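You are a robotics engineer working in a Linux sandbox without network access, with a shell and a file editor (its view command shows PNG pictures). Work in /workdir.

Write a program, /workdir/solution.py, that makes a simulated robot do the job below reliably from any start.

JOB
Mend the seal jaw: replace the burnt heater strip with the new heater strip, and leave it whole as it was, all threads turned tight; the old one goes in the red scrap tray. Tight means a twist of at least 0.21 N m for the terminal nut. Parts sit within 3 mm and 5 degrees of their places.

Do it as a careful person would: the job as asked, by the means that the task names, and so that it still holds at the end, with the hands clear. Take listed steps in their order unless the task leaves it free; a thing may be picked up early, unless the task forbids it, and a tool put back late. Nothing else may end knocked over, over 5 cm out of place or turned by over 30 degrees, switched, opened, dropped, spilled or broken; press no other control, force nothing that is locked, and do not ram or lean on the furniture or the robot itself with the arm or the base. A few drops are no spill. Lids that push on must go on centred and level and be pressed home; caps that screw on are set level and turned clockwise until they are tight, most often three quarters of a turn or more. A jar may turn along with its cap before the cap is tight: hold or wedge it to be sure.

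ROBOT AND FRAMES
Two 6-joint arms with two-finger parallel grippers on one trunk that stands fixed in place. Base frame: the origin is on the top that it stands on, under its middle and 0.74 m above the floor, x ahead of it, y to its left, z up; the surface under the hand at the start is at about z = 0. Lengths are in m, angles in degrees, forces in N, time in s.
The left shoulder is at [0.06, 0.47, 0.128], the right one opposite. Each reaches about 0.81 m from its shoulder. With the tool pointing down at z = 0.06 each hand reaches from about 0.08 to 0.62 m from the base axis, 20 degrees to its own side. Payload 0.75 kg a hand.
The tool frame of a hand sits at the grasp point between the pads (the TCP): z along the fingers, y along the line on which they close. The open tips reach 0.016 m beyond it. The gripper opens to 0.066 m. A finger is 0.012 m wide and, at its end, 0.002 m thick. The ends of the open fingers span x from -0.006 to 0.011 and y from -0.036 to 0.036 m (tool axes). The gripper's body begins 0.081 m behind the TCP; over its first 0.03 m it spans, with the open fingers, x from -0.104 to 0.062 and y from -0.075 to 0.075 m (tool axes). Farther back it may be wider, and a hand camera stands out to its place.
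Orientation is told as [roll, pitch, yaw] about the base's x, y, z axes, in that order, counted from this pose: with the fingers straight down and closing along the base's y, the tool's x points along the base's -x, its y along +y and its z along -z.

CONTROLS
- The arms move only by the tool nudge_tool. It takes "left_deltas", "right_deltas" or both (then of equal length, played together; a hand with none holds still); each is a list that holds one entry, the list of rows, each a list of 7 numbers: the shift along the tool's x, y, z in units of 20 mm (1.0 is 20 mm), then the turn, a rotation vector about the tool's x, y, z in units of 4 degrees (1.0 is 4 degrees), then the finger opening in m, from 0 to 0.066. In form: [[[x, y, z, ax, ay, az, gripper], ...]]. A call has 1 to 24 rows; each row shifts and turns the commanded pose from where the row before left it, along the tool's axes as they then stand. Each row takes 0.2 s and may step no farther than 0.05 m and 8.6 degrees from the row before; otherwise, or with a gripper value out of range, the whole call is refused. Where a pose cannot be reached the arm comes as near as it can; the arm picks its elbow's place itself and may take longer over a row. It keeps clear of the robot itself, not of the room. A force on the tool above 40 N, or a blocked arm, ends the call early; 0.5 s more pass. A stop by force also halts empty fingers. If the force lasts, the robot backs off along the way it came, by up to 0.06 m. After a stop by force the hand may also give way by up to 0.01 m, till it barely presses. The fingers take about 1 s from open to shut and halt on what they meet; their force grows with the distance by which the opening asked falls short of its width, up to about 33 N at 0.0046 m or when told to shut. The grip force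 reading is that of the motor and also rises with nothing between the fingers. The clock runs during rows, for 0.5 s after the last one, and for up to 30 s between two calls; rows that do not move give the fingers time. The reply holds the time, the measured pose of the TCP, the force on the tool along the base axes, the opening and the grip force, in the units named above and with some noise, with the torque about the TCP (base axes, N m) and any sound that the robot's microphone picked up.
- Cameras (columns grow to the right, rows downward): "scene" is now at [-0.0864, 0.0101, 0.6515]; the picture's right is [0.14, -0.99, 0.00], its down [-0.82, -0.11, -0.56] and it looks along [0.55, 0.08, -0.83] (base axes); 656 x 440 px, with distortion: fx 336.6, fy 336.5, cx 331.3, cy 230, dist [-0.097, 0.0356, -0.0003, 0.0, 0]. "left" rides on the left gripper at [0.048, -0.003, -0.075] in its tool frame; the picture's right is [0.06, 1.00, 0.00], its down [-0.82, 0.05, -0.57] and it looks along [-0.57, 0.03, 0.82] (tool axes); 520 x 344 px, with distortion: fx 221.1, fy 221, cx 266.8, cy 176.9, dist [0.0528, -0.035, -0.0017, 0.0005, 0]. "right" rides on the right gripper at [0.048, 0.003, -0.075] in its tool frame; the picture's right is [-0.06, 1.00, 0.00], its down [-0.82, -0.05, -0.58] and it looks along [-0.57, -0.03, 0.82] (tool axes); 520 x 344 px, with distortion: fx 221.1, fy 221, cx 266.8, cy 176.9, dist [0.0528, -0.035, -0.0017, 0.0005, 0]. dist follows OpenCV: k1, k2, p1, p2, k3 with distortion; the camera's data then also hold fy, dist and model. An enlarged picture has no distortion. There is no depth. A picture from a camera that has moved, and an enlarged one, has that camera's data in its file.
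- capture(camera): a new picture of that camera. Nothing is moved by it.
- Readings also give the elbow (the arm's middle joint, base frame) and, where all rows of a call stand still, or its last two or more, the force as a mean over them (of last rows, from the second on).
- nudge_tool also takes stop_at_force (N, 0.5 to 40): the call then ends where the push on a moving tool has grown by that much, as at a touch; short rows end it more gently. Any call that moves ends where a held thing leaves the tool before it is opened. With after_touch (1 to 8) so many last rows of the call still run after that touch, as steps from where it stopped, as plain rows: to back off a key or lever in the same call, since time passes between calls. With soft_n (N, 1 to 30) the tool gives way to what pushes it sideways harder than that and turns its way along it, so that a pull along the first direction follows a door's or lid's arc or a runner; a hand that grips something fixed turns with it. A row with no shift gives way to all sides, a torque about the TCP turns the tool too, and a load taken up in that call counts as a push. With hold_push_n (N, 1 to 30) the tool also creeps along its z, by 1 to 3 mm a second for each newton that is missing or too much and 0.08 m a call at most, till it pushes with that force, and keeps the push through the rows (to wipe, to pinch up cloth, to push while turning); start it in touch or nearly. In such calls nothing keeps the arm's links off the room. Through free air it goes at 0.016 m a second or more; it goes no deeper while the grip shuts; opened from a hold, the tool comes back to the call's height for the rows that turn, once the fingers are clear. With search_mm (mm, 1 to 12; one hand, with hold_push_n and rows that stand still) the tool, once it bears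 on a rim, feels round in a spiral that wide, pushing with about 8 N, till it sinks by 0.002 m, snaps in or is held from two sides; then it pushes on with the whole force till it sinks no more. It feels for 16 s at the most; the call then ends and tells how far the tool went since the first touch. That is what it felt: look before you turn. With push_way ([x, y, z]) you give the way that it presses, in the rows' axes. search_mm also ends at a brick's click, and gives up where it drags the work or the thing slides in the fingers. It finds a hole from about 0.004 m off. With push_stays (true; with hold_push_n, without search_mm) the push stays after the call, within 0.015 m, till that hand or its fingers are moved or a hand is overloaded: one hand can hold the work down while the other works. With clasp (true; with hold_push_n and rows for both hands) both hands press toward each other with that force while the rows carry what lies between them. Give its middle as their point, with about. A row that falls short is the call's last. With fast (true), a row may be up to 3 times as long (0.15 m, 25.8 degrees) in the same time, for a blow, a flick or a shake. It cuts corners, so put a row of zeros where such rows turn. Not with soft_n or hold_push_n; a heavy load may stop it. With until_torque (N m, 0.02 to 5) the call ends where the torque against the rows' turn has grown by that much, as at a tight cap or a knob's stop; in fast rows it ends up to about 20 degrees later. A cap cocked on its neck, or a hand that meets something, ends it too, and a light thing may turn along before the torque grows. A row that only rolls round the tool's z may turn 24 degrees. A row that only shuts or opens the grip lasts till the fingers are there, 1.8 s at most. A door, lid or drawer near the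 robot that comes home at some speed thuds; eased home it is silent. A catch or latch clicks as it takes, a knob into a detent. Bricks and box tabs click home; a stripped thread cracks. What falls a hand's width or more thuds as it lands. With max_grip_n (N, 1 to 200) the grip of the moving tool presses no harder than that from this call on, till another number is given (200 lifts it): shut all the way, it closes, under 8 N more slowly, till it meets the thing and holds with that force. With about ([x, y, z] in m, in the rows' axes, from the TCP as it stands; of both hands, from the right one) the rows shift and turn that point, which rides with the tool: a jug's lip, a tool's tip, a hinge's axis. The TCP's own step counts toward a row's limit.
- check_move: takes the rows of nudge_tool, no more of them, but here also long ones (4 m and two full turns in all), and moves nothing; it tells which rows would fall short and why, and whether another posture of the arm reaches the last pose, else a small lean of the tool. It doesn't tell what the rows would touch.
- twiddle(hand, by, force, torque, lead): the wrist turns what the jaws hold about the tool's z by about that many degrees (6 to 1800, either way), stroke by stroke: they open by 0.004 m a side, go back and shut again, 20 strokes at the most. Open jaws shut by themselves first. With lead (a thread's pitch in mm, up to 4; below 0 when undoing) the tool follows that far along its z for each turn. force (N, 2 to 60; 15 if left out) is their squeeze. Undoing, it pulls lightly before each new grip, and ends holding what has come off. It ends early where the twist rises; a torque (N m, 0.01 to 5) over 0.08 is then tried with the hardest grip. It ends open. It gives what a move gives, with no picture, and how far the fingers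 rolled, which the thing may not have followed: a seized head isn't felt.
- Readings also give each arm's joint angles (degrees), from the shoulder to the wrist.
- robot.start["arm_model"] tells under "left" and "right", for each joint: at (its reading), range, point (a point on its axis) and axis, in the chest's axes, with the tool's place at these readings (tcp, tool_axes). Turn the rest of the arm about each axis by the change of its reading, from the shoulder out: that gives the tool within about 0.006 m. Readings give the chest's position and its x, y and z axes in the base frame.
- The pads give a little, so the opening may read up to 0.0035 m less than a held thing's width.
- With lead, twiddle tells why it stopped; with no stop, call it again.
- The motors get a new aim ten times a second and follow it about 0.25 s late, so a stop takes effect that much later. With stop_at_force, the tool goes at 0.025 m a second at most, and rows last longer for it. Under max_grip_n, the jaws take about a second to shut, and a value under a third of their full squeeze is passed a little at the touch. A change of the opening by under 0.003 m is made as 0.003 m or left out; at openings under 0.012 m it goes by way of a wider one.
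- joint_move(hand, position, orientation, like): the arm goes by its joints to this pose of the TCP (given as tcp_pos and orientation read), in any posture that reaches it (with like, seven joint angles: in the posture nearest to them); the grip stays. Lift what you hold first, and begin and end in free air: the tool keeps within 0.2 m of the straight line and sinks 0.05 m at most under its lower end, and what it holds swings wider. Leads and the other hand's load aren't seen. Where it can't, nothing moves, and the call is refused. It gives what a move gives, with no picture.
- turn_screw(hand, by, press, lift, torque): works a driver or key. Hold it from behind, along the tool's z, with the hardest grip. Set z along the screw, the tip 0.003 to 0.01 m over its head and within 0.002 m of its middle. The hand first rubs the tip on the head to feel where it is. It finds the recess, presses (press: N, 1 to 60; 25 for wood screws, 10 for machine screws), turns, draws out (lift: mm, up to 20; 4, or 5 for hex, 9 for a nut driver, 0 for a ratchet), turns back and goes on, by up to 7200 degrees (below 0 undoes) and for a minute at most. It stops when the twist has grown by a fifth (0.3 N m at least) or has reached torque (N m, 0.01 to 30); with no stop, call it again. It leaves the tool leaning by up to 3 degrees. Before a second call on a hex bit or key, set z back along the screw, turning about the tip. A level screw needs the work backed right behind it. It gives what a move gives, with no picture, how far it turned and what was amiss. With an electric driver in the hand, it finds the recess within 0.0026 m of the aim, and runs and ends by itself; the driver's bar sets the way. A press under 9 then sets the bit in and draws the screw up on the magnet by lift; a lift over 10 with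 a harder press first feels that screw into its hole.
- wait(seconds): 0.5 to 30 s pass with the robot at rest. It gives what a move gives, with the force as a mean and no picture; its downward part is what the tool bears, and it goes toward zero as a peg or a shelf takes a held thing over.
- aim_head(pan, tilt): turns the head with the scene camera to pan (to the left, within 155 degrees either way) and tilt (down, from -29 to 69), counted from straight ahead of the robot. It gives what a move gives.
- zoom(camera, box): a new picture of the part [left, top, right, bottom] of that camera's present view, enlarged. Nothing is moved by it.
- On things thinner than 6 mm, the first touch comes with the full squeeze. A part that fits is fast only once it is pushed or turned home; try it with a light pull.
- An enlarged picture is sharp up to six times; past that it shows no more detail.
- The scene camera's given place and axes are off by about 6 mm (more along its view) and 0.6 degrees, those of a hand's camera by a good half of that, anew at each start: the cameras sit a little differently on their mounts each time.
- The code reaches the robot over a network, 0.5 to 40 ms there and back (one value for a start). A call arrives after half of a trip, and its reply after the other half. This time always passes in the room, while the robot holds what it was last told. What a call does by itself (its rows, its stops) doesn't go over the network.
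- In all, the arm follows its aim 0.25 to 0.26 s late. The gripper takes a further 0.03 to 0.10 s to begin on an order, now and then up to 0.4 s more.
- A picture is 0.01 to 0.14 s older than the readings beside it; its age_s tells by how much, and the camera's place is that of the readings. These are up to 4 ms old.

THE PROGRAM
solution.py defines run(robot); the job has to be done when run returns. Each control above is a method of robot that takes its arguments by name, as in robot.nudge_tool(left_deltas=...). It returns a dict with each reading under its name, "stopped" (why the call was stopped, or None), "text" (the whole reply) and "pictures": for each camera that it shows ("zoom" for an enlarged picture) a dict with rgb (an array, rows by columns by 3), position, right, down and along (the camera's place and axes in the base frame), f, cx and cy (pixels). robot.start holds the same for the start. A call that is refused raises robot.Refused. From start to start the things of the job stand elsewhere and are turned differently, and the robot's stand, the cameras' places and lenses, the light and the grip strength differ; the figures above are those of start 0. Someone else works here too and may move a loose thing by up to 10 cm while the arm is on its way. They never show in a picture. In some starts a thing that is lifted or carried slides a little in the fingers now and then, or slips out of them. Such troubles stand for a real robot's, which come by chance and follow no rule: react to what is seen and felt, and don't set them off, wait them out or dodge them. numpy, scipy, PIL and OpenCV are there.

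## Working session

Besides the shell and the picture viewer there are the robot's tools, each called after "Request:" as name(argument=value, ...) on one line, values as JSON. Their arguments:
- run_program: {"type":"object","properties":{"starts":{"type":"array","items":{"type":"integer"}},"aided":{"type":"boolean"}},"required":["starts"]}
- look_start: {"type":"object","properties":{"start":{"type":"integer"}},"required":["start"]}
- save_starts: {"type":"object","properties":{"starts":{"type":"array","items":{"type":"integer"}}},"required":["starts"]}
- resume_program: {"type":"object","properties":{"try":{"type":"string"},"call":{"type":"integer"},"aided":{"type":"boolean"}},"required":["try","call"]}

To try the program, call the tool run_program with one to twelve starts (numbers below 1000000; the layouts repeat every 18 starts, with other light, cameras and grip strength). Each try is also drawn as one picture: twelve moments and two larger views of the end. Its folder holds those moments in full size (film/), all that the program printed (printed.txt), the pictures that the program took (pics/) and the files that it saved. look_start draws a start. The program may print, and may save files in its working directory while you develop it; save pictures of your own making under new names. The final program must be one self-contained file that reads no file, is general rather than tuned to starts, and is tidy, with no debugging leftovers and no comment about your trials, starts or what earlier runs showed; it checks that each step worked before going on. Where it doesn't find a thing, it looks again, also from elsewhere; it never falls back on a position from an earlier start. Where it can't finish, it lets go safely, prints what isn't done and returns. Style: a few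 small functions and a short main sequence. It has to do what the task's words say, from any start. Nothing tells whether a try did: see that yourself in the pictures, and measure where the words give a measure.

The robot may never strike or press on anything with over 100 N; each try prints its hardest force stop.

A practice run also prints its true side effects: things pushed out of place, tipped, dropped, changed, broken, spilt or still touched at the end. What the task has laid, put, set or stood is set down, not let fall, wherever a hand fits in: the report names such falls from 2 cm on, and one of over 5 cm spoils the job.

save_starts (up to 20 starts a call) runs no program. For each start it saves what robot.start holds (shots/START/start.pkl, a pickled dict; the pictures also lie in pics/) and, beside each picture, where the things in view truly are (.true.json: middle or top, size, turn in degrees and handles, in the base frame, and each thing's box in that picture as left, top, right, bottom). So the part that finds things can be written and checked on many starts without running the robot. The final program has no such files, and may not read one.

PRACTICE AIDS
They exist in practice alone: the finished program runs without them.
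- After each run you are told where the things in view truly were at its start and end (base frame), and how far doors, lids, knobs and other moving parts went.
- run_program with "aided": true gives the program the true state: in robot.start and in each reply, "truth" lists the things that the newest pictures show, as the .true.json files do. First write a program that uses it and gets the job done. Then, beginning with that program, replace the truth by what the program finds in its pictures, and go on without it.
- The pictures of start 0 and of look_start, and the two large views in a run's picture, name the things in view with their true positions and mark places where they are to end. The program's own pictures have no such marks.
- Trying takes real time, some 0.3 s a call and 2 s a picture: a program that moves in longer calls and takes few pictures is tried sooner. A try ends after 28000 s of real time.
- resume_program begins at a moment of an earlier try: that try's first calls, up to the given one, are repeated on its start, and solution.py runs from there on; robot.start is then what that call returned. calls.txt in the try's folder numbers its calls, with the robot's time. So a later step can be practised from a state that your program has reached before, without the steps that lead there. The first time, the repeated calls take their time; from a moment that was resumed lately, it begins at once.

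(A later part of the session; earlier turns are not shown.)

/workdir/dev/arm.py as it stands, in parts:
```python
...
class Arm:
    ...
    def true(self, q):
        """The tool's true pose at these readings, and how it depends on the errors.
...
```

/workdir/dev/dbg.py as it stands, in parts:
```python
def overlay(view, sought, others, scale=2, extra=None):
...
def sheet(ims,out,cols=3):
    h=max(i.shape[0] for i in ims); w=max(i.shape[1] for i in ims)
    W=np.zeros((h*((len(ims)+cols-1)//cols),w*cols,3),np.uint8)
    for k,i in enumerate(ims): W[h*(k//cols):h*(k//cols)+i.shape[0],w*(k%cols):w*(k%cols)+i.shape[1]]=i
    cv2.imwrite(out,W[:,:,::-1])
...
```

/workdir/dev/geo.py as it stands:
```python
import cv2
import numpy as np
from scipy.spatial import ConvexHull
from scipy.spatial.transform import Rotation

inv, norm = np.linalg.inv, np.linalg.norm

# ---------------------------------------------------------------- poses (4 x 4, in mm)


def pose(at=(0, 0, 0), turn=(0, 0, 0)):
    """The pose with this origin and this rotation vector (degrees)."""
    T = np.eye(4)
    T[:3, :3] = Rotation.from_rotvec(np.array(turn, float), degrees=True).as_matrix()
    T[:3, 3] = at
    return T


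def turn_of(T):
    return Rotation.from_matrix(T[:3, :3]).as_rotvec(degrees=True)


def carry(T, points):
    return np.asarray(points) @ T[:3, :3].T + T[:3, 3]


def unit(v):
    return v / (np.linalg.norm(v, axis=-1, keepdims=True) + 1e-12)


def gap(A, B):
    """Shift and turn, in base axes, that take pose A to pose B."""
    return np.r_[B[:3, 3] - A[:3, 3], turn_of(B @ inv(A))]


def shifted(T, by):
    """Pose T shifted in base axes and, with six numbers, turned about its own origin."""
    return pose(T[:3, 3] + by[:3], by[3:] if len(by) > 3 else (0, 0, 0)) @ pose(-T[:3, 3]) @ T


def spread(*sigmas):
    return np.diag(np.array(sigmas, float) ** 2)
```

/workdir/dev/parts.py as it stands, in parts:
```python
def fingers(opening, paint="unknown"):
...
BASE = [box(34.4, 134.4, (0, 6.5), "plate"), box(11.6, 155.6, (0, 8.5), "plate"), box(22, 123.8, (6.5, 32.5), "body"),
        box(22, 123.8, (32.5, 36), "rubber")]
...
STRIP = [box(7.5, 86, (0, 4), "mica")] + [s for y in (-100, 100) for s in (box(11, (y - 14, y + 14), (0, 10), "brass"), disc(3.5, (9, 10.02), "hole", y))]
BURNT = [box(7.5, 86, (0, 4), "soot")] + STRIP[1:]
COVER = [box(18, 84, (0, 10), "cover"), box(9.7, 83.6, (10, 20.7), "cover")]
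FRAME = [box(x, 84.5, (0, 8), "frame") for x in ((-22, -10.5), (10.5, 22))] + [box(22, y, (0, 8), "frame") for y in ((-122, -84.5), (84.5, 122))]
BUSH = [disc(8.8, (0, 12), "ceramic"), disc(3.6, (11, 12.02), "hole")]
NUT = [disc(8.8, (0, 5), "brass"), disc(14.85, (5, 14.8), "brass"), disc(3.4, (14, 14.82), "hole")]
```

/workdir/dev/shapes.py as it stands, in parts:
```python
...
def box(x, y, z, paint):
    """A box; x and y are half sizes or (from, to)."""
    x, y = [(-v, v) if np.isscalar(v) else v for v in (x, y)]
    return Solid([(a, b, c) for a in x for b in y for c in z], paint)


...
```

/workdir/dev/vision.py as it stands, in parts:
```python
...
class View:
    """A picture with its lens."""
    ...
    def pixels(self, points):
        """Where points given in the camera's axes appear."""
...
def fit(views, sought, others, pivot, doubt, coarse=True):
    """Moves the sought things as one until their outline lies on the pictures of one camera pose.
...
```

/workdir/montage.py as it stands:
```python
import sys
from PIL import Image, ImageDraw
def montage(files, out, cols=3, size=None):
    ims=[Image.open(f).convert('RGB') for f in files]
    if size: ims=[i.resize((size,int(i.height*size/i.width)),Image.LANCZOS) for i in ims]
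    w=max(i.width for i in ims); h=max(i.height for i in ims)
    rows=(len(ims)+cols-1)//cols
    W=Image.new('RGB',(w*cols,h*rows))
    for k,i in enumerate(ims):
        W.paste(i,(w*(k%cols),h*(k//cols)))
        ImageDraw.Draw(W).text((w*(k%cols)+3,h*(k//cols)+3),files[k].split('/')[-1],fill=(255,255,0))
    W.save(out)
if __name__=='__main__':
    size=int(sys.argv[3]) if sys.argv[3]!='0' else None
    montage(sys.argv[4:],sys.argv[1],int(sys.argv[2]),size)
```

Request:
run_program(starts=[4], aided=true)

```text
start 4: the program ran to its end; ended at 147 s after 110 calls; force stops 0; side effects: sj nut1 is still touched; picture: runs/009_start4/film.png
truly, at the start (base frame, m): new heater strip middle [0.311, -0.311, 0.005], turned -165.0 degrees; seal cover middle [0.25, -0.05, 0.047], turned -90.0 degrees; clamp frame middle [0.25, -0.05, 0.05], turned -90.0 degrees; terminal nut middle [0.25, 0.05, 0.073], turned -90.0 degrees; terminal nut middle [0.25, -0.15, 0.073], turned -90.0 degrees; red scrap tray top [0.36, 0.23, 0.004], turned -90.0 degrees; red scrap tray middle [0.36, 0.23, 0.015], turned -90.0 degrees; leaflet middle [0.58, -0.176, 0.133], turned -93.0 degrees
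truly, at the end (base frame, m): new heater strip middle [0.311, -0.311, 0.005], turned -165.0 degrees; seal cover middle [0.25, -0.05, 0.047], turned -90.0 degrees; clamp frame middle [0.25, -0.05, 0.05], turned -90.0 degrees; ceramic bush middle [0.25, -0.15, 0.06], turned -90.0 degrees; terminal nut middle [0.25, 0.05, 0.073], turned -90.0 degrees; terminal nut middle [0.25, -0.148, 0.106], turned 120.0 degrees; red scrap tray top [0.36, 0.23, 0.004], turned -90.0 degrees; red scrap tray middle [0.36, 0.23, 0.015], turned -90.0 degrees; leaflet middle [0.58, -0.176, 0.133], turned -93.0 degrees
True [ 41.01   1.3  -68.73]
  [0] t=9.2 sight share 0.98 x [-1.63  3.88  2.14  0.69  0.11  1.83] sd [0.12 0.15 0.51 0.15 0.12 0.06]
  [1] t=12.4 sight share 0.97 x [ 0.04 -0.83 -0.93  0.2  -0.05 -0.07] sd [0.07 0.11 0.28 0.09 0.08 0.04]
[-0.08  0.07  0.03 -0.49  0.48  1.78 -0.03 -0.04  0.4   0.72 -0.35 -0.01 -0.    0.01]
  [2] t=16.0 sight share 0.88 x [-2.21  1.75 -0.16  0.29  0.41  0.03] sd [0.09 0.14 0.32 0.2  0.12 0.11]
0 t 25.5 m [0.06 0.29 1.02] shut [ 1.14 -0.89 -0.81] 27.6 rolled [-0.73 -1.98 -0.4 ] F [-0.6, -3.1, -0.4] -0.04 up miss [-0.21 -0.2   4.59]
       [([0.25, -0.15, 0.074], 125.0)]
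1 t 38.0 m [-0.46  0.39 -0.18] shut [1.25 0.11 0.07] 27.6 rolled [-0.33 -2.47  0.29] F [-0.9, -4.1, 0.8] -0.08 up miss [-0.12  0.2   3.78]
       [([0.25, -0.15, 0.075], -20.0)]
2 t 50.5 m [0.35 0.39 0.35] shut [ 1.34 -1.1  -0.34] 27.6 rolled [-0.93 -1.77 -0.04] F [0.4, -2.2, 0.6] -0.08 up miss [-0.31  0.2   4.19]
       [([0.25, -0.15, 0.075], -165.0)]
3 t 61.6 m [-0.24  0.29  0.35] shut [ 1.13 -0.7  -0.35] 27.9 rolled [-0.53 -2.07  0.07] F [1.8, -1.4, 2.8] -0.07 up miss [-0.21  0.3   4.59]
       [([0.25, -0.15, 0.076], 51.0)]
4 t 72.8 m [ 0.44 -0.61 -1.12] shut [1.25 0.51 1.22] 27.9 rolled [ 0.07 -2.97  1.25] F [-0.9, -2.5, 4.1] -0.02 up miss [-0.01  0.1   5.59]
       [([0.25, -0.15, 0.076], -94.0)]
5 t 85.4 m [ 0.36  0.39 -0.29] shut [ 1.42 -0.7   0.28] 27.9 rolled [-0.53 -2.38  0.72] F [0.4, -1.6, 1.9] -0.08 up miss [-0.21 -0.3   4.89]
       [([0.25, -0.15, 0.077], 122.0)]
6 t 97.7 m [ 0.25  0.49 -0.08] shut [ 1.24 -0.8   0.37] 27.9 rolled [-0.63 -2.18  0.48] F [1.0, -1.6, 1.0] -0.07 up miss [-0.21 -0.2   4.39]
       [([0.25, -0.15, 0.078], -21.0)]
7 t 111.7 m [ 0.16 -0.11  0.35] shut [ 1.34 -0.29 -0.15] 27.9 rolled [-0.23 -2.68 -0.12] F [1.0, -3.6, 0.6] -0.08 up miss [-0.   0.   5.7]
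       [([0.25, -0.15, 0.078], -166.0)]
8 t 123.9 m [ 0.06  0.4  -0.02] shut [ 1.33 -0.6   0.32] 27.9 rolled [-0.62 -2.38  0.35] F [-1.3, -5.3, 4.0] -0.03 up miss [0.1  0.01 5.8 ]
       [([0.25, -0.15, 0.079], 50.0)]
9 t 135.1 m [-0.44 -0.2  -0.68] shut [1.34 0.2  0.69] 27.9 rolled [-0.13 -2.77  0.72] F [-0.4, -3.2, 1.4] -0.07 up miss [-0.1   0.11  5.49]
       [([0.25, -0.15, 0.079], -94.0)]
10 t 146.0 m [ 0.76 -0.21  1.04] shut [ 1.42 -0.9  -0.74] 27.9 rolled [-0.82 -1.58 -0.42] F [0.7, -0.7, 0.2] -0.03 up miss [0.37 0.   0.1 ]
       [([0.25, -0.15, 0.086], 120.0)]
real 270.6337397098541
```

```bash
cd /workdir; ls runs/009_start4/pics | tail -6; python3 montage.py pics/m.png 2 640 $(ls runs/009_start4/pics/*.png | tail -2) runs/009_start4/film/11*
```

```text
129_right.json
129_right.png
132_right.json
132_right.png
133_zoom.json
133_zoom.png
```

View /workdir/pics/m.png

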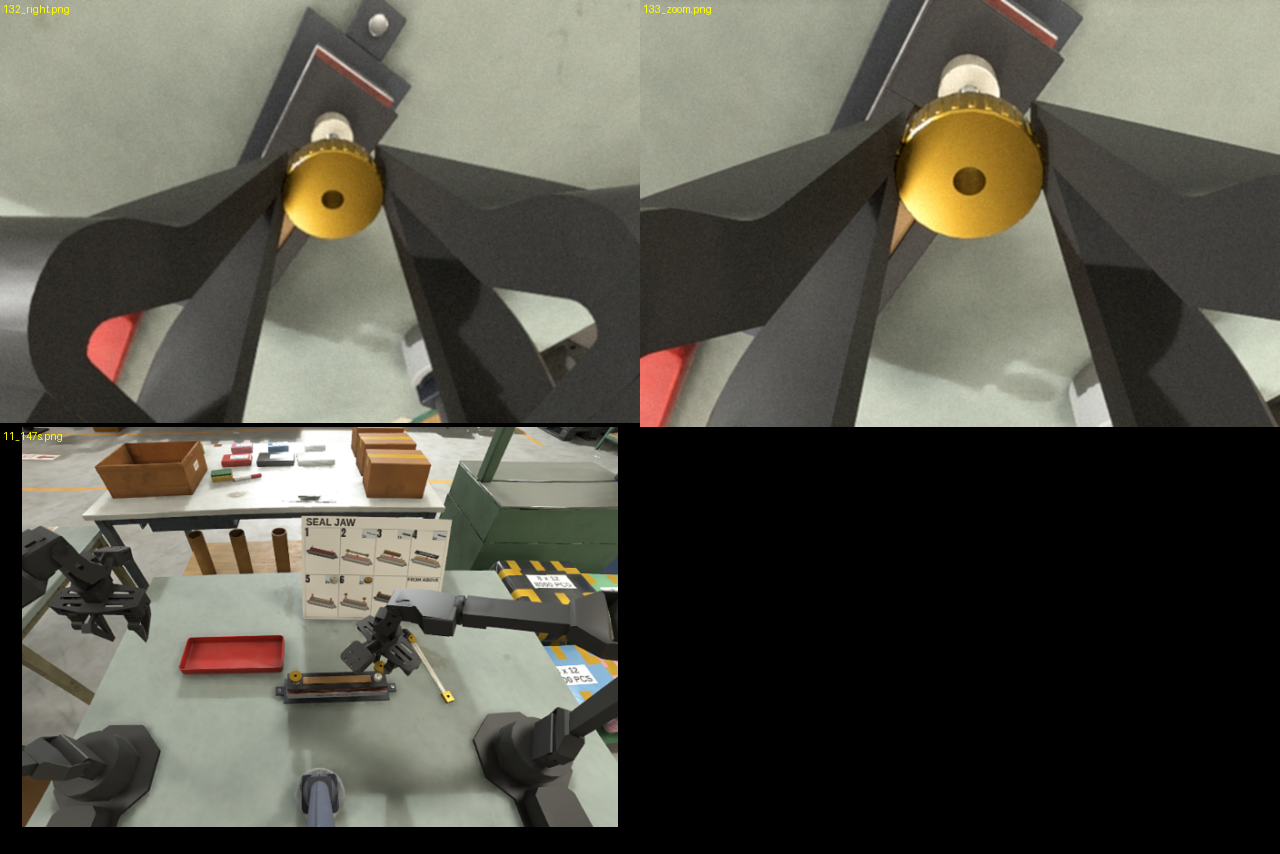

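```bash
cd /workdir
python3 - <<'E'
import json,glob,numpy as np,pickle
for k in range(18):
    f=glob.glob(f'shots/{k}/**/*scene*.true.json',recursive=True)[0]
    d=json.load(open(f)); d=d if isinstance(d,list) else d.get('things',d)
    g=lambda n:[t for t in d if t['name']==n and 'centre' in t]
    if not g('clamp frame'): print(k,'no frame',[t['name'] for t in d]); continue
    J=np.array(g('clamp frame')[0]['centre'][:2])*1000
    s=g('new heater strip'); l=g('leaflet')
    print(k,J,'strip',s and (np.array(s[0]['centre'][:2])*1000-J,s[0]['yaw']),'leaf',l and (np.array(l[0]['centre'][:2])*1000-J,l[0]['yaw']))
st=pickle.load(open('shots/0/start.pkl','rb'))
print(st['arm_model']['right']['range'], st['arm_model']['left']['range'])
E
python3 montage.py pics/m.png 3 440 shots/{0,1,2,5,7,9,12,14,17}/pics/*scene.png
```

```text
0 [150.  50.] strip (array([  -2., -299.]), -117.0) leaf (array([ 296., -119.]), -83.0)
1 [ 200. -100.] strip (array([  22., -180.]), 163.0) leaf (array([332., -15.]), -86.0)
2 [300.  50.] strip (array([-136., -127.]), -39.0) leaf (array([336., -58.]), -98.0)
3 [ 200. -100.] strip (array([  13., -191.]), 44.0) leaf (array([322.,  42.]), -87.0)
4 [250. -50.] strip (array([  61., -261.]), -165.0) leaf (array([ 330., -126.]), -93.0)
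5 [250.  50.] strip (array([ -43., -333.]), -167.0) leaf (array([333., -59.]), -91.0)
6 [300.  50.] strip (array([-123., -197.]), -69.0) leaf (array([ 341., -111.]), -97.0)
7 [300.   0.] strip (array([ -18., -257.]), -158.0) leaf (array([356.,  71.]), -87.0)
8 [250. -50.] strip (array([ -41., -214.]), -41.0) leaf (array([337., 105.]), -86.0)
9 [ 300. -100.] strip (array([-107.,  -58.]), 115.0) leaf (array([ 277., -107.]), -92.0)
10 [250. -50.] strip (array([  44., -270.]), 13.0) leaf (array([306.,  36.]), -89.0)
11 [250.  50.] strip (array([ 174., -340.]), -124.0) leaf (array([324.,  52.]), -91.0)
12 [200.  50.] strip (array([ 147., -351.]), -135.0) leaf (array([356.,  18.]), -91.0)
13 [ 300. -100.] strip (array([-96., -91.]), -114.0) leaf (array([ 272., -105.]), -83.0)
14 [200.   0.] strip (array([ -17., -285.]), -3.0) leaf (array([341.,  66.]), -85.0)
15 [300. -50.] strip (array([  15., -239.]), 125.0) leaf (array([318.,  79.]), -88.0)
16 [ 250. -100.] strip (array([  51., -213.]), -173.0) leaf (array([332., -51.]), -87.0)
17 [ 250. -100.] strip (array([ 134., -230.]), -93.0) leaf (array([302.,  26.]), -93.0)
[[-175.0, 175.0], [-104.0, 70.0], [0.0, 0.0], [2.0, 178.0], [-175.0, 175.0], [-105.0, 126.0], [-175.0, 175.0]] [[-175.0, 175.0], [-104.0, 70.0], [0.0, 0.0], [2.0, 178.0], [-175.0, 175.0], [-105.0, 126.0], [-175.0, 175.0]]
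```

View /workdir/pics/m.png

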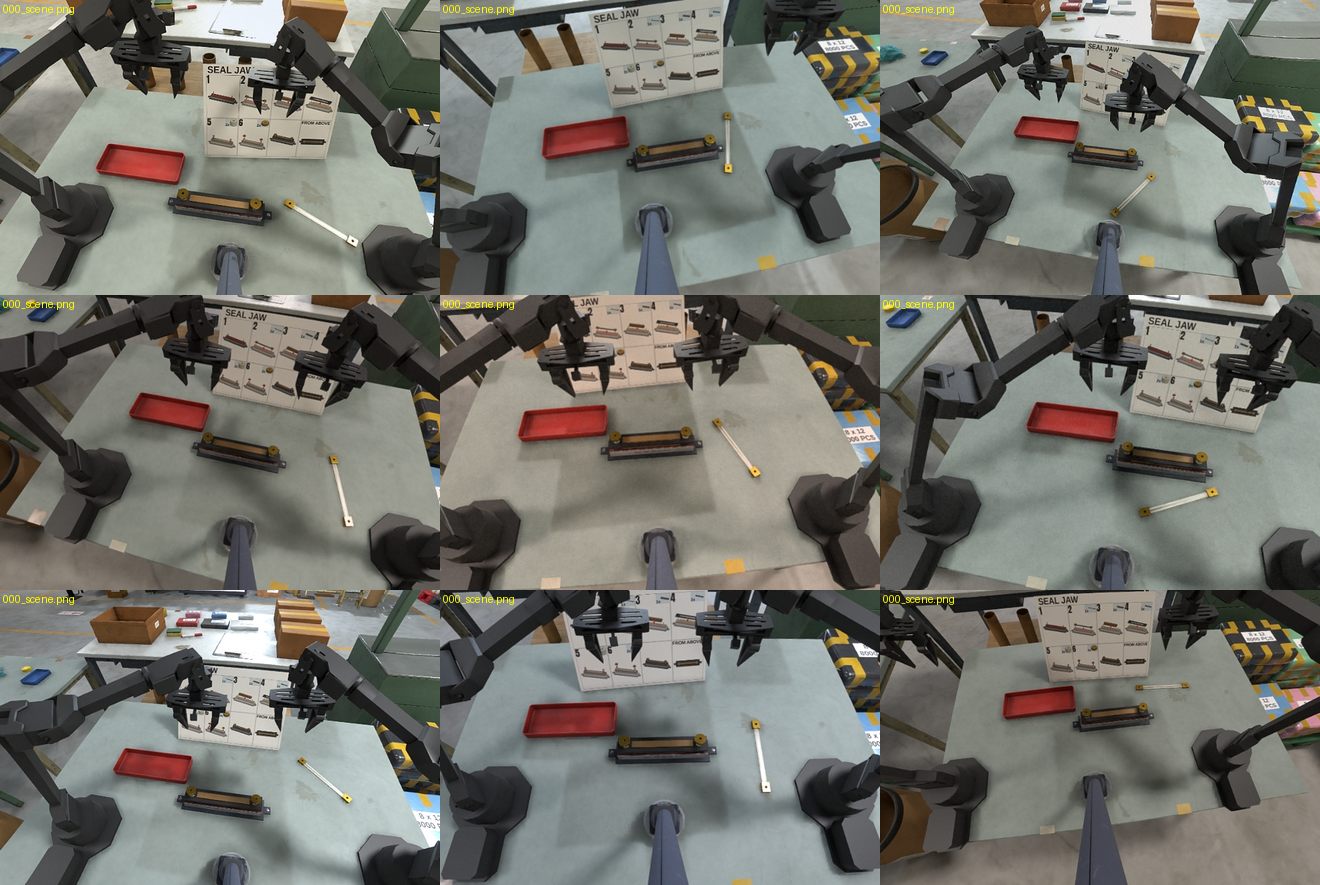

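```bash
cd /workdir/dev; mkdir -p old; mv t[1-8].py exp_base.py arm0.py e1.py e2.py old/
cat > arm.py <<'E'
# ---------------------------------------------------------------- an arm with its camera

DOWN = pose(turn=(0, 180, 0))
JOINTS = [0, 1, 3, 4, 5, 6]


class Trouble(Exception):
    """A step did not work."""


class Arm:
    """Moves in spite of joint friction, and learns from sightings how far its readings are off."""

    def __init__(self, robot, side):
        self.robot, self.side, self.sign = robot, side, 1 if side == "left" else -1
        model, chest = robot.start["arm_model"][side], np.array(robot.start["chest position"])
        self.rest, self.range = np.array(model["at"])[JOINTS], np.array(model["range"])[JOINTS]
        self.axes = unit(np.array(model["axis"])[JOINTS])
        self.points = (np.array(model["point"])[JOINTS] + chest) * 1000
        self.zero = pose((np.array(model["tcp"]) + chest) * 1000)
        self.zero[:3, :3] = Rotation.from_matrix(np.array(model["tool_axes"]).T).as_matrix()
        self.lag = np.array([[-0.18, -1.0, -0.4, -0.1, -0.28, -0.3], [0.1, 0.45, 0.42, 0.2, 0.15, 0.2]])
        self.error = np.zeros(14)
        self.doubt = spread(0.7, 0.7, 0.7, 2, 2, 3, 0.5, 0.5, 6, 6, 3, 1.2, 1.2, 0.6)
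        self.note(robot.start)
        self.sent, self.grip = self.read, 66.0
        self.lens = View(robot.start["pictures"][side])
        self.mount = self.told_mount = inv(self.read) @ self.lens.told

    def chain(self, q):
        """The tool's pose at these joint angles, its Jacobian, and the weight on shoulder and elbow."""
        T, axes, points = np.eye(4), [], []
        for axis, point, angle in zip(self.axes, self.points, q - self.rest):
            axes.append(T[:3, :3] @ axis)
            points.append(carry(T, point))
            T = T @ pose(point, axis * angle) @ pose(-point)
        T = T @ self.zero
        J = np.c_[np.cross(axes, T[:3, 3] - points) * np.pi / 180, axes].T
        return T, J, J[2, 1:3] / 8

    def true(self, q):
        """The tool's true pose at these readings, and how it depends on the errors.

        The errors are six joint offsets, two sags, a shift of the arm's foot and one of its tool.
        """
        load = self.chain(q)[2]
        T, J, _ = self.chain(q + self.error[:6] + np.r_[0, self.error[6:8] * load, 0, 0, 0])
        T = pose(self.error[8:11]) @ T @ pose(self.error[11:])
        return T, np.c_[J, J[:, 1:3] * load, np.eye(6, 3), np.eye(6, 3) @ T[:3, :3]]

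    def solve(self, goal, q, model):
        """The joint angles near q at which the model gives this pose; None if there are none."""
        for _ in range(25):
            T, J = model(q)[:2]
            step = np.linalg.lstsq(J[:, :6], gap(T, goal), rcond=1e-6)[0]
            q = q + step * min(1, 15 / (abs(step).max() + 1e-9))
            if abs(step).max() < 0.005:
                return q
        return None

    def room(self, point):
        """How far inside the ring that the hand reaches, pointing down, this point lies."""
        out = norm(point[..., :2] - self.points[0, :2], axis=-1)
        return np.minimum(out - 150, 585 - out)

    @property
    def tool(self):
        return self.true(self.q)[0]

    def note(self, reply):
        self.reply, self.opening = reply, reply[self.side + "_opening"] * 1000
        turn = Rotation.from_euler("xyz", reply[self.side + "_orientation"], degrees=True)
        self.read = pose(np.array(reply[self.side + "_tcp_pos"]) * 1000, turn.as_rotvec(degrees=True)) @ DOWN
        q = np.array(reply[self.side + "_joint angles"])[JOINTS]
        exact = self.solve(self.read, q, self.chain)
        self.q = q if exact is None else exact

    def send(self, aims, **options):
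        """Commands poses and finger openings, one a row; tells whether all rows ran."""
        for k in range(0, len(aims), 24):
            rows = []
            for aim in aims[k:k + 24]:
                aim, self.grip = (self.sent, aim) if np.isscalar(aim) else (aim, self.grip)
                step, self.sent = inv(self.sent) @ aim, aim
                rows.append(np.r_[step[:3, 3] / 20, turn_of(step) / 4, self.grip / 1000].round(7).tolist())
            self.note(self.robot.nudge_tool(**{self.side + "_deltas": [rows]}, **options))
            if self.reply["stopped"] or "out of reach" in self.reply["text"]:
                DEBUG_STOP(self)
                self.regain()
                return False
        return True

    def regain(self):
        """After a move that the robot ended by itself, makes the commanded pose a known one again."""
        self.sent = self.chain(self.q + self.lag.mean(0))[0]
        angles = Rotation.from_matrix((self.sent @ DOWN)[:3, :3]).as_euler("xyz", degrees=True)
        self.note(self.robot.joint_move(hand=self.side, position=(self.sent[:3, 3] / 1000).tolist(),
                                        orientation=angles.tolist(), like=self.reply[self.side + "_joint angles"]))

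    def move(self, *goals, step=30, free=True):
        """Goes straight through true poses, each joint told to lead by its friction; returns what is missing."""
        start, q, aims = self.tool, self.q, []
        for goal in goals:
            whole = gap(start, goal)
            whole[5] = (yaw_of(goal) + 60 * self.sign + 180) % 360 - (yaw_of(start) + 60 * self.sign + 180) % 360
            lean = gap(pose(turn=(0, 0, whole[5])) @ start, goal)[3:]
            n = int(max(norm(whole[:3]) / step, (abs(whole[5]) + norm(lean)) / 7)) + 1
            for k in range(1, n + 1):
                via = shifted(shifted(start, np.r_[whole[:3], 0, 0, whole[5]] * k / n), np.r_[0, 0, 0, lean] * k / n)
                before, q = q, self.solve(via, q, self.true)
                if q is None:
                    raise Trouble("a place is out of reach")
                way = np.tanh((q - before) * n / 0.06)
                aims.append(self.chain(q + self.lag.mean(0) + way * (self.lag[1] - self.lag[0]) / 2)[0])
            self.drift(norm(whole[:3]) / 100 + abs(whole[5]) / 90)
            start = goal
        if self.send(aims + aims[-1:] + [self.chain(q + self.lag.mean(0))[0]]) and free:
            for j in np.nonzero(abs(way) > 0.8)[0]:
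                self.lag[int(way[j] > 0), j] += 0.4 * np.clip(q[j] - self.q[j], -0.3, 0.3)
        return gap(self.tool, goals[-1])

    def drift(self, amount):
        """The errors are less well known after the posture has changed."""
        self.doubt = self.doubt + spread(*[0.2] * 6, *[0] * 5, 0.3, 0.3, 0.1) * amount

    def settle(self, goal, within=0.7):
        for _ in range(4):
            miss = gap(self.tool, goal)
            if norm(miss[:2]) < within and abs(miss[2]) < 1.5 * within and norm(miss[3:]) < within:
                break
            self.move(goal)

    def rolls(self, by):
        """The rows that turn the hand on its last joint, counterclockwise as seen from above."""
        n = int(abs(by) / 23) + 1
        return [self.sent @ pose(turn=(0, 0, -by * (k + 1) / n)) for k in range(n)]

    def picture(self, box=None):
        reply = self.robot.zoom(camera=self.side, box=box) if box else self.robot.capture(camera=self.side)
        view = View(next(iter(reply["pictures"].values())))
        q = self.solve(view.told @ inv(self.told_mount), self.q, self.chain)
        self.q = self.q if q is None else q
        return view

    def pictures(self, near, reach=45):
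        """The hand camera's whole view, and an enlarged one round a point."""
        whole, point = self.picture(), carry(inv(self.tool @ self.mount), near)
        size = np.array(self.lens.rgb.shape[1::-1])
        half = np.clip(reach * self.lens.f[0] / norm(point), 45, 130)
        middle = np.clip(self.lens.pixels(point), half, size - half)
        return [whole, self.picture(np.r_[middle - half, middle + half].astype(int).tolist())]

    def calibrate(self):
        """Finds where the camera sits on the hand from where it sees the fingertips."""
        views = [self.picture(), self.picture([150, 90, 380, 242])]
        hand = inv(self.mount)
        x, share, _ = fit(views, [(fingers(self.opening, "finger"), hand)], [], hand, spread(3, 3, 3, 0.3, 0.3, 0.3))
        if share > 0.75:
            self.mount = inv(hand @ pose(x[:3], x[3:]))
        return share > 0.75

    def match(self, views, sought, others, pivot, doubt):
        """Fits things, given in the base frame, to pictures of the hand's camera."""
        to_camera = inv(self.tool @ self.mount)
        others = others + [(fingers(self.opening), self.tool)]
        seen = [[(shape, to_camera @ T) for shape, T in group] for group in (sought, others)]
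        x, share, left = fit(views, *seen, to_camera @ pivot, doubt)
        DEBUG(self, "fit", views, seen, to_camera @ pivot, x, share, left)
        return x, share, left

    def sight(self, sought, others, near, loose=np.zeros((6, 6))):
        """Corrects the arm's errors by a look at things whose own place has the doubt loose.

        Returns the motion that corrects their place, or None if they are not seen there.
        """
        views = self.pictures(near)
        tool, H = self.true(self.q)
        H = np.block([[np.eye(3), np.cross(near - tool[:3, 3], np.eye(3)).T * -np.pi / 180],
                      [np.zeros((3, 3)), np.eye(3)]]) @ -H
        doubt = H @ self.doubt @ H.T + loose + spread(0.2, 0.2, 0.3, 0.3, 0.3, 0.1)
        x, share, left = self.match(views, sought, others, pose(near), doubt)
        if share < 0.6:
            return None
        gain, own = self.doubt @ H.T @ inv(doubt), loose @ inv(doubt) @ x
        self.error = self.error + gain @ x
        self.doubt = self.doubt - gain @ (doubt - left) @ gain.T
        return pose(near + own[:3], own[3:]) @ pose(-near)

E
python3 - <<'E'
s=open('geo.py').read()
s=s.replace('''def carry(T''','''def yaw_of(T):
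    return np.degrees(np.arctan2(-T[0, 1], T[1, 1]))


def carry(T''')
s=s.replace('''def spread(''','''def raised(T, by):
    return pose((0, 0, by)) @ T


def spread(''')
open('geo.py','w').write(s)
E
cat > devlog.py <<'E'
import pickle, time, os
LOG=[]; COST={}
def DEBUG(arm,tag,views,seen,pivot,x,share,left):
    M=pivot@pose(x[:3],x[3:])@inv(pivot)
    names='+'.join(NAMES.get(id(s),'?') for s,T in seen[0])[:24]
    k=SPY.calls
    note(f'  [{k}] t={SPY.time} {names} share {share:.2f} x',x,'sd',np.sqrt(np.diag(left)))
    LOG.append(dict(tag=tag,call=k,side=arm and arm.side,views=[dict(v.__dict__,rgb=v.rgb.astype(np.uint8),tones=None) for v in views],
        seen=[[(NAMES.get(id(s),'?'),T) for s,T in g] for g in seen],M=M,pivot=pivot,x=x,share=share,left=left,
        q=arm and arm.q,mount=arm and arm.mount,tool=arm and arm.tool,opening=arm and arm.opening))
    sheet([overlay(v,[(s,M@T) for s,T in seen[0]],seen[1],1,f'{k} {names} {share:.2f}') for v in views],f'fit{k:04d}_{len(LOG)%10}.jpg',len(views))
def note(*a):
    with open('notes.txt','a') as f: print(*a,file=f)
def DEBUG_STOP(arm): note('!!',SPY.calls,said(arm.reply))
def dump(**kw):
    pickle.dump(dict(log=LOG,**kw),open('log.pkl','wb'))
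    print('cost',{k:(v[0],round(v[1]),round(v[2])) for k,v in COST.items()},'real',round(time.time()-SPY.t0))
def truth(*names):
    return [(t['name'],t['centre'],t['yaw'],t['tilt']) for t in SPY.truth or [] if any(n in t['name'] for n in names) and 'centre' in t]
def said(r): return [l for l in r['text'].split('\n') if not l.startswith(('left_','right_','chest','head'))]
NAMES={id(v):k for k,v in globals().items() if k.isupper() and isinstance(v,list) and v and isinstance(v[0],Solid)}
class Spy:
    def setup(self,robot):
        self.robot=robot; self.start=robot.start; self.Refused=robot.Refused; self.calls=0; self.time=robot.start.get('time',0); self.truth=robot.start.get('truth'); self.t0=time.time()
        return self
    def __getattr__(self,name):
        f=getattr(self.__dict__['robot'],name)
        def g(**kw):
            t=time.time(); r=f(**kw); self.calls+=1
            c=COST.setdefault(name,[0,0,0]); c[0]+=1; c[1]+=time.time()-t; c[2]+=r.get('time',self.time)-self.time
            self.time=r.get('time',self.time); self.truth=r.get('truth') or self.truth
            return r
        return g
SPY=Spy()
def checkpoint(bench,label):
    """Saves the program's state so that a later run can go on from this call."""
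    st=dict(calls=SPY.calls,label=label,arms=[{k:v for k,v in a.__dict__.items() if k not in('robot','lens','reply')} for a in bench.arms],
            lens=[a.lens.__dict__ for a in bench.arms],
            things={n:{k:v for k,v in t.__dict__.items() if k in('place','spot','seated')} for n,t in bench.things.items()})
    pickle.dump(st,open(f'state{SPY.calls}.pkl','wb')); note('==',SPY.calls,f't={SPY.time}',label); print('==',SPY.calls,f't={SPY.time}',label)
def restore(path):
    st=pickle.load(open(path,'rb')); SPY.calls=st['calls']; arms=[]
    for d,l in zip(st['arms'],st['lens']):
        a=Arm.__new__(Arm); a.__dict__.update(d); a.robot=SPY; a.reply=SPY.start; a.lens=View.__new__(View); a.lens.__dict__.update(l); arms.append(a)
    bench=Bench(SPY,arms)
    for n,d in st['things'].items(): bench.things[n].__dict__.update(d)
    return bench
E
cat > job.py <<'E'
# ---------------------------------------------------------------- the things on the bench

STUD, PITCH, THREAD = 100, 1.0, 6.5


class Thing:
    """A thing with its believed place; a part also has a seat on the jaw and a way to be held."""

    def __init__(self, name, shape, width=0, hold=0, seat=(0, 0, 0)):
        self.name, self.shape, self.width, self.hold, self.seat = name, shape, width, hold, pose(seat)
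        self.round = seat[1] != 0
        self.place = self.spot = None
        self.seated = True


class Bench:
    def __init__(self, robot, arms):
        self.robot, self.arms = robot, arms
        things = [Thing("jaw", BASE), Thing("scrap tray", TRAY),
                  Thing("burnt strip", BURNT, 15, 16.3, (0, 0, 36)), Thing("new strip", STRIP, 15, 16.3, (0, 0, 36)),
                  Thing("cover", COVER, 19.4, 28, (0, 0, 36)), Thing("frame", FRAME, 44, 17, (0, 0, 46))]
        for side, y in (("left", STUD), ("right", -STUD)):
            things += [Thing(side + " bush", BUSH, 17.6, 18, (0, y, 54)), Thing(side + " nut", NUT, 29.7, 18, (0, y, 66))]
        self.things = {thing.name: thing for thing in things}
        self.jaw = things[0]

    def shapes(self, *but):
        return [(t.shape, t.place) for t in self.things.values() if t.place is not None and t not in but]

    def seat(self, part):
        return self.jaw.place @ part.seat

    def arm_for(self, *places):
        return max(self.arms, key=lambda arm: min(arm.room(T[:3, 3]) for T in places))


def hand_pose(at, yaw):
    return pose(at, (0, 0, yaw)) @ DOWN


def grasp_pose(arm, part, place):
    """The hand over the part's middle, closing across it, with its camera on the arm's own side."""
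    yaw = -90 * arm.sign if part.round else (yaw_of(place) + 60 * arm.sign) % 180 - 90 - 60 * arm.sign + 90
    yaw = (yaw + 60 * arm.sign + 90) % 180 - 90 - 60 * arm.sign
    return hand_pose(carry(place, (0, 0, part.hold)), yaw)


def travel(arm, goal, height):
    """Up to a safe height of the grasp point, over, and down to the goal."""
    start = arm.tool
    top = max(height, min(start[2, 3], goal[2, 3]))
    ways = [raised(T, top - T[2, 3]) for T in (start, goal) if T[2, 3] < top - 3]
    arm.move(*ways, goal)


def withdraw(arm):
    travel(arm, hand_pose((250, 360 * arm.sign, 250), 0), 160)


def make_way(bench, arm):
    for other in bench.arms:
        if other is not arm and other.tool[1, 3] * other.sign < 340:
            withdraw(other)


def see_jaw(bench, arm, near):
    fixed = [t for t in bench.things.values() if t.seated]
    return arm.sight([(t.shape, t.place) for t in fixed], bench.shapes(*fixed), near) is not None


def see_part(bench, arm, part, slack):
    """Looks at a part that lies flat within slack (mm) of its believed place, and corrects that place."""
    loose = spread(slack, slack, 0.2, 0.1, 0.1, 0.01 if part.round else slack / 2)
    motion = arm.sight([(part.shape, part.place)], bench.shapes(part), part.place[:3, 3], loose)
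    if motion is not None:
        part.place = motion @ part.place
    return motion is not None


def see_held(bench, arm, part, held):
    """The part's pose in the hand, from a look at it."""
    part.place = arm.tool @ held
    doubt = spread(0.5, 2, 2, 2, 2, 0.01 if part.round else 1.5)
    views = arm.pictures(part.place[:3, 3])
    x, share, _ = arm.match(views, [(part.shape, part.place)], bench.shapes(part), part.place, doubt)
    return held @ pose(x[:3], x[3:])


def approach(bench, arm, part):
    """Brings the open fingers round the part, looking at it on the way down."""
    make_way(bench, arm)
    arm.grip = min(part.width + 16, 66)
    travel(arm, raised(grasp_pose(arm, part, part.place), 50), 125)
    for height, slack in ((12, 4), (0, 1)):
        if part.seated:
            see_jaw(bench, arm, part.place[:3, 3])
        else:
            see_part(bench, arm, part, slack)
        arm.move(raised(grasp_pose(arm, part, part.place), height))
    arm.settle(grasp_pose(arm, part, part.place))


def take(bench, arm, part):
    approach(bench, arm, part)
    arm.send([0])
    held = inv(arm.tool) @ part.place
    note("shut", part.name, arm.opening, gap(grasp_pose(arm, part, part.place), arm.tool))
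    miss = arm.move(raised(arm.tool, 88 - part.place[2, 3] if part.seated else 30), step=12, free=False)
    note("lifted", arm.opening, miss)
    part.seated = False
    return see_held(bench, arm, part, held)


def unscrew(bench, arm, nut):
    """Turns the nut off its stud half a turn at a time, and keeps hold of it."""
    approach(bench, arm, nut)
    wide = arm.grip
    held = inv(arm.tool) @ nut.place
    if arm.sign < 0:
        arm.send(arm.rolls(-180))
    for stroke in range(int(2 * THREAD / PITCH) + 5):
        if stroke:
            arm.sent = raised(arm.sent, 0)
            arm.send([wide] + [raised(arm.sent, PITCH / 2)])
            arm.send(arm.rolls(-180) + [0] + arm.rolls(-180)[::-1][1:] + [arm.sent])
        else:
            arm.send([0] + arm.rolls(180))
        note("stroke", stroke, arm.opening, gap(nut.place, arm.tool)[:3])
        if stroke >= 2 * THREAD / PITCH - 2:
            before = arm.tool
            if arm.move(raised(before, 7), free=False)[2] < 2.5:
                break
            arm.move(before, free=False)
    else:
        raise Trouble(f"the {nut.name} does not come off")
    arm.move(raised(arm.tool, 10), free=False)
    if arm.sign > 0:
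        arm.send(arm.rolls(-180))
    nut.seated = False
    return see_held(bench, arm, nut, held)


def lay_down(bench, arm, part, held, place):
    goal = place @ inv(held)
    travel(arm, raised(goal, 20), 90 + part.hold)
    miss = arm.move(raised(goal, -2), step=8, free=False)
    note("down", part.name, miss, arm.opening)
    part.place = place
    arm.send([min(part.width + 16, 66)])
    arm.move(raised(goal, 40))
    see_part(bench, arm, part, 2)


def plan_spots(bench):
    """Chooses a free place on the table for each part that goes back on, near its seat."""
    grid = np.stack(np.meshgrid(np.arange(0, 600, 5), np.arange(-500, 500, 5), indexing="ij"), -1)
    taken = np.zeros(grid.shape[:2], np.uint8)

    def mark(shape, place, margin):
        outline = cv2.convexHull(((carry(place, np.vstack([s.points for s in shape]))[:, 1::-1] - (-500, 0)) / 5).astype(np.int32))
        cv2.fillConvexPoly(taken, outline, 1)
        cv2.polylines(taken, [outline], True, 1, 1 + 2 * margin // 5)

    for thing in bench.things.values():
        if thing is bench.jaw or not thing.seated:
            mark(thing.shape, thing.place, 35)
    taken[(norm(grid, axis=-1) < 125) | (grid[..., 0] < 90) | (grid[..., 0] > bench.jaw.place[0, 3] + 130)] = 1
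    for name in ("frame", "cover", "left nut", "right nut", "left bush", "right bush"):
        part = bench.things[name]
        seat, size = bench.seat(part), np.ptp(np.vstack([s.points for s in part.shape]), axis=0)
        free = cv2.dilate(taken, np.ones((size[:2] // 10 * 2 + 1).astype(int))) == 0
        free &= bench.arm_for(seat).room(grid) > 15
        cost = np.where(free, norm(grid - seat[:2, 3], axis=-1), np.inf)
        if not free.any():
            raise Trouble(f"there is no room to lay down the {name}")
        part.spot = pose((*grid[np.unravel_index(cost.argmin(), cost.shape)], 0))
        mark(part.shape, part.spot, 28)

E
cat >> parts.py <<'E'
TRAY = [box(55, 140, (0, 4), "tray")] + [box(x, 140, (0, 30), "tray") for x in ((-55, -51), (51, 55))] + [box(55, y, (0, 30), "tray") for y in ((-140, -136), (136, 140))]

E
cat > cheat.py <<'E'
def survey(bench):
    T={t['name']:t for t in SPY.truth if 'centre' in t}
    flat=lambda t: pose(np.array(t['centre'])*[1000,1000,0],(0,0,t['yaw']+90))
    bench.jaw.place=flat(T['clamp frame'])
    for t in bench.things.values(): t.place=bench.seat(t)
    for n,k in (('scrap tray','red scrap tray'),('new strip','new heater strip')):
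        bench.things[n].place=flat(T[k]); bench.things[n].seated=False
E
cat > e3.py <<'E'
def run(robot):
    robot=SPY.setup(robot)
    bench=Bench(robot,[Arm(robot,'left'),Arm(robot,'right')]); T=bench.things
    try:
        survey(bench); plan_spots(bench)
        for t in T.values():
            if t.spot is not None: note(t.name,t.spot[:2,3])
        for a in bench.arms: withdraw(a); note(a.calibrate(),a.mount[:3,3])
        for n in ('left nut','left bush','right nut','right bush','frame','cover'):
            p=T[n]; a=bench.arm_for(bench.seat(p))
            held=unscrew(bench,a,p) if 'nut' in n else take(bench,a,p)
            note('held',held[:3,3],turn_of(held@DOWN),truth(n.split()[-1]))
            lay_down(bench,a,p,held,p.spot); note(p.place[:3,3],truth(n.split()[-1]))
            checkpoint(bench,n+' parked')
    finally:
        dump()
E
cat > ../build.sh <<'E'
#!/bin/bash
# usage: build.sh main.py  -> dev build with logging
cd /workdir/dev; cat geo.py shapes.py parts.py vision.py arm.py job.py dbg.py devlog.py "$@" > ../solution.py
E
cd ..; ./build.sh cheat.py e3.py
python3 - <<'E'
import pickle,json,glob,sys
exec(open('/workdir/solution.py').read())
ims=[]
for k in range(18):
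    st=pickle.load(open(f'shots/{k}/start.pkl','rb'))
    d=json.load(open(glob.glob(f'shots/{k}/**/*scene*.true.json',recursive=True)[0])); d=d if isinstance(d,list) else d['things']
    class R: start=dict(st,truth=d); Refused=Exception
    r=SPY.setup(R); b=Bench(r,[Arm(r,'left'),Arm(r,'right')]); survey(b)
    try: plan_spots(b)
    except Trouble as e: print(k,e)
    im=np.full((250,440,3),255,np.uint8)
    for t in b.things.values():
        for P,c in ((t.place,(0,0,0)),(t.spot,(255,0,0))):
            if P is None: continue
            p=carry(P,np.vstack([s.points for s in t.shape])); cv2.polylines(im,[cv2.convexHull(np.c_[220-p[:,1]*.44,240-p[:,0]*.44].astype(np.int32))],True,c)
    cv2.circle(im,(220,240),20,(0,0,255)); ims.append(im[:,:330+100])
sheet(ims,'pics/m.png',3)
a=b.arms[1]
for y in range(-180,181,45): print(y,[round(yaw_of(grasp_pose(a,b.things['frame'],pose(turn=(0,0,y))))) for a in b.arms],end='; ')
E
```

```text
0 there is no room to lay down the cover
-180 [0, 0]; -135 [-135, 45]; -90 [-90, 90]; -45 [-45, 135]; 0 [0, 0]; 45 [-135, 45]; 90 [-90, 90]; 135 [-45, 135]; 180 [0, 0]; 
```

View /workdir/pics/m.png

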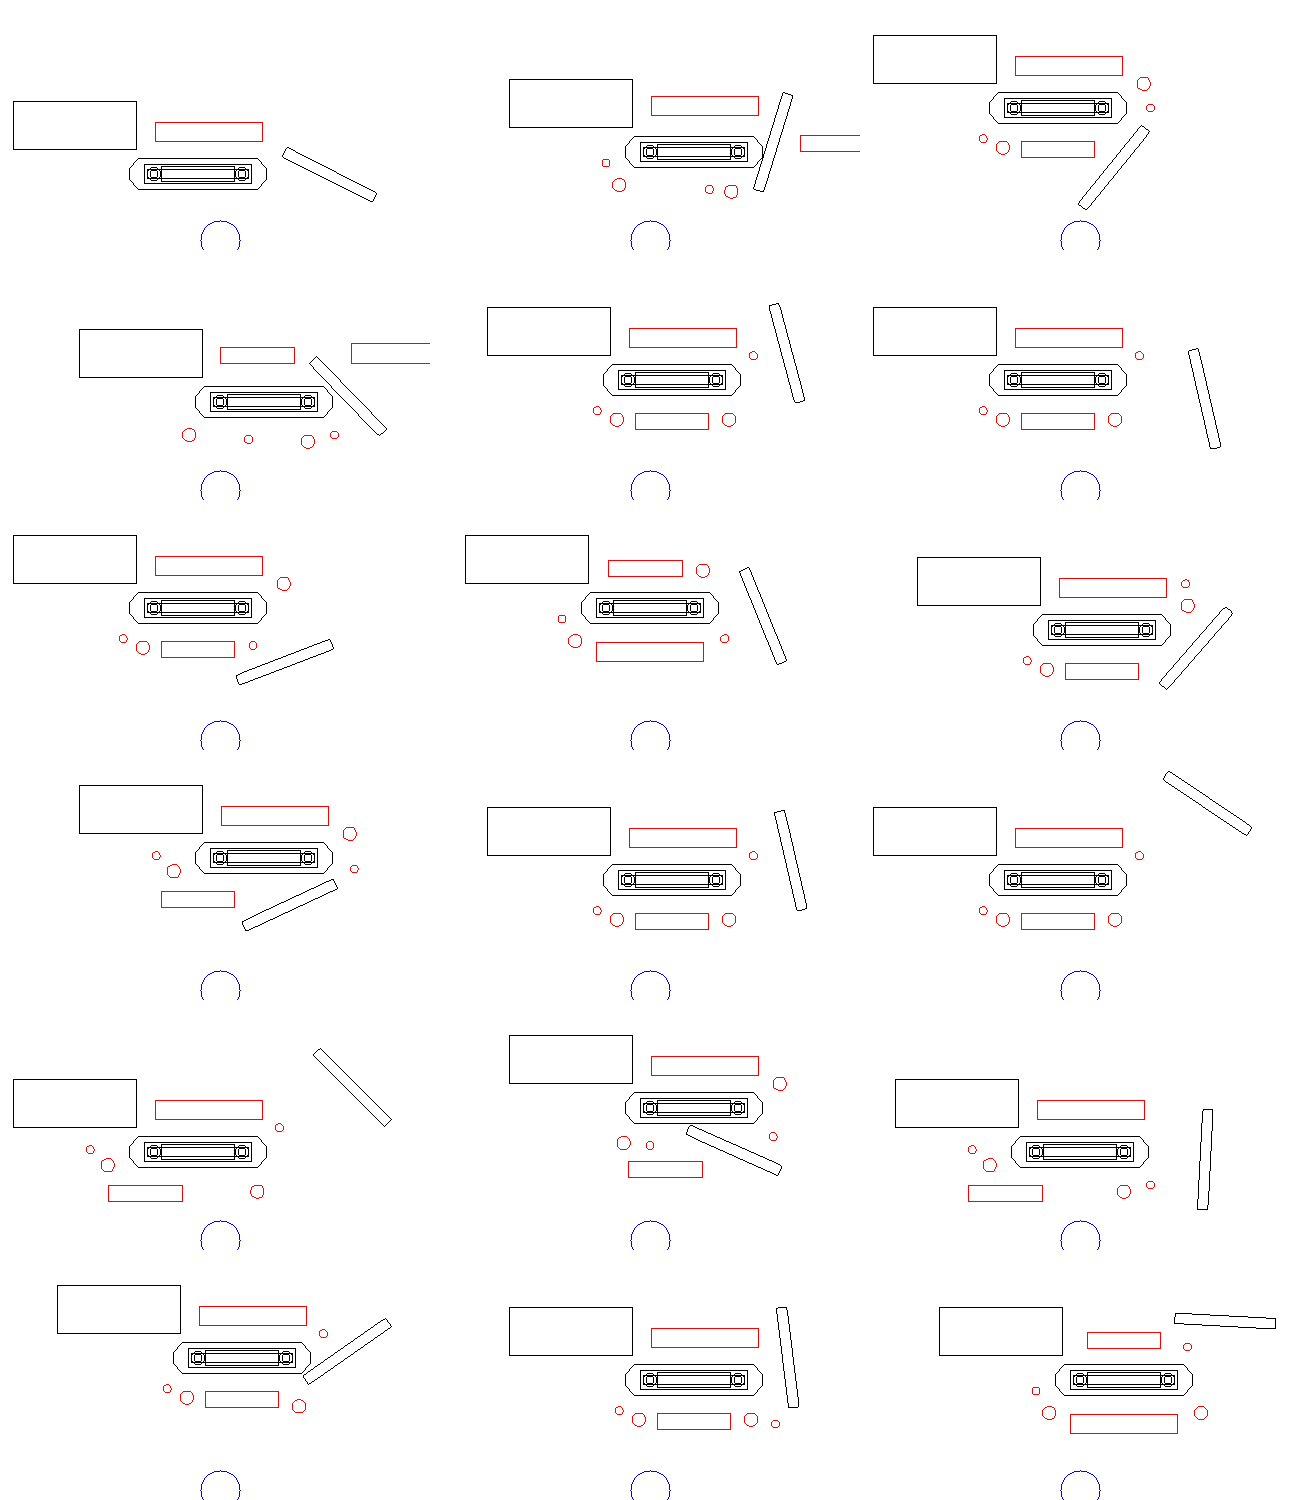

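```bash
cd /workdir/dev; python3 - <<'E'
s=open('arm.py').read()
a=s.index("    def rolls(self"); b=s.index("    def picture(self")
s=s[:a]+s[b:]
s=s.replace('''class Trouble(''','''def rolled(T, by):
    """Hand poses from T on that turn the last joint, counterclockwise as seen from above, and pause."""
    n = int(abs(by) / 23) + 1
    return [T @ pose(turn=(0, 0, -by * min(k / n, 1))) for k in range(n + 2)]


class Trouble(''')
open('arm.py','w').write(s)
s=open('job.py').read()
a=s.index("    yaw = -90 * arm.sign if part.round"); b=s.index("    return hand_pose(carry(place")
s=s[:a]+"    yaw = ((0 if part.round else yaw_of(place)) + 60 * arm.sign) % 180 - 90 - 60 * arm.sign\n".replace("+ 60 * arm.sign) % 180","+ 60 * arm.sign) % 180")+s[b:]
a=s.index("    if arm.sign < 0:\n        arm.send(arm.rolls"); b=s.index('        note("stroke"')
s=s[:a]+'''    if arm.sign > 0:
        arm.send(rolled(arm.sent, 180))
    for stroke in range(int(2 * THREAD / PITCH) + 5):
        back = rolled(raised(arm.sent, PITCH / 2), -180)
        arm.send([wide] + back + [0] + back[-3::-1])
'''+s[b:]
s=s.replace("arm.send(arm.rolls(-180))","arm.send(rolled(arm.sent, -180))")
open('job.py','w').write(s)
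E
cd ..; ./build.sh cheat.py e3.py; python3 - <<'E'
for s in (1,-1): print([((y+60*s)%180-90-60*s) for y in range(-180,181,45)])
E
```

```text
[-90, -45, 0, -135, -90, -45, 0, -135, -90]
[90, 135, 0, 45, 90, 135, 0, 45, 90]
```

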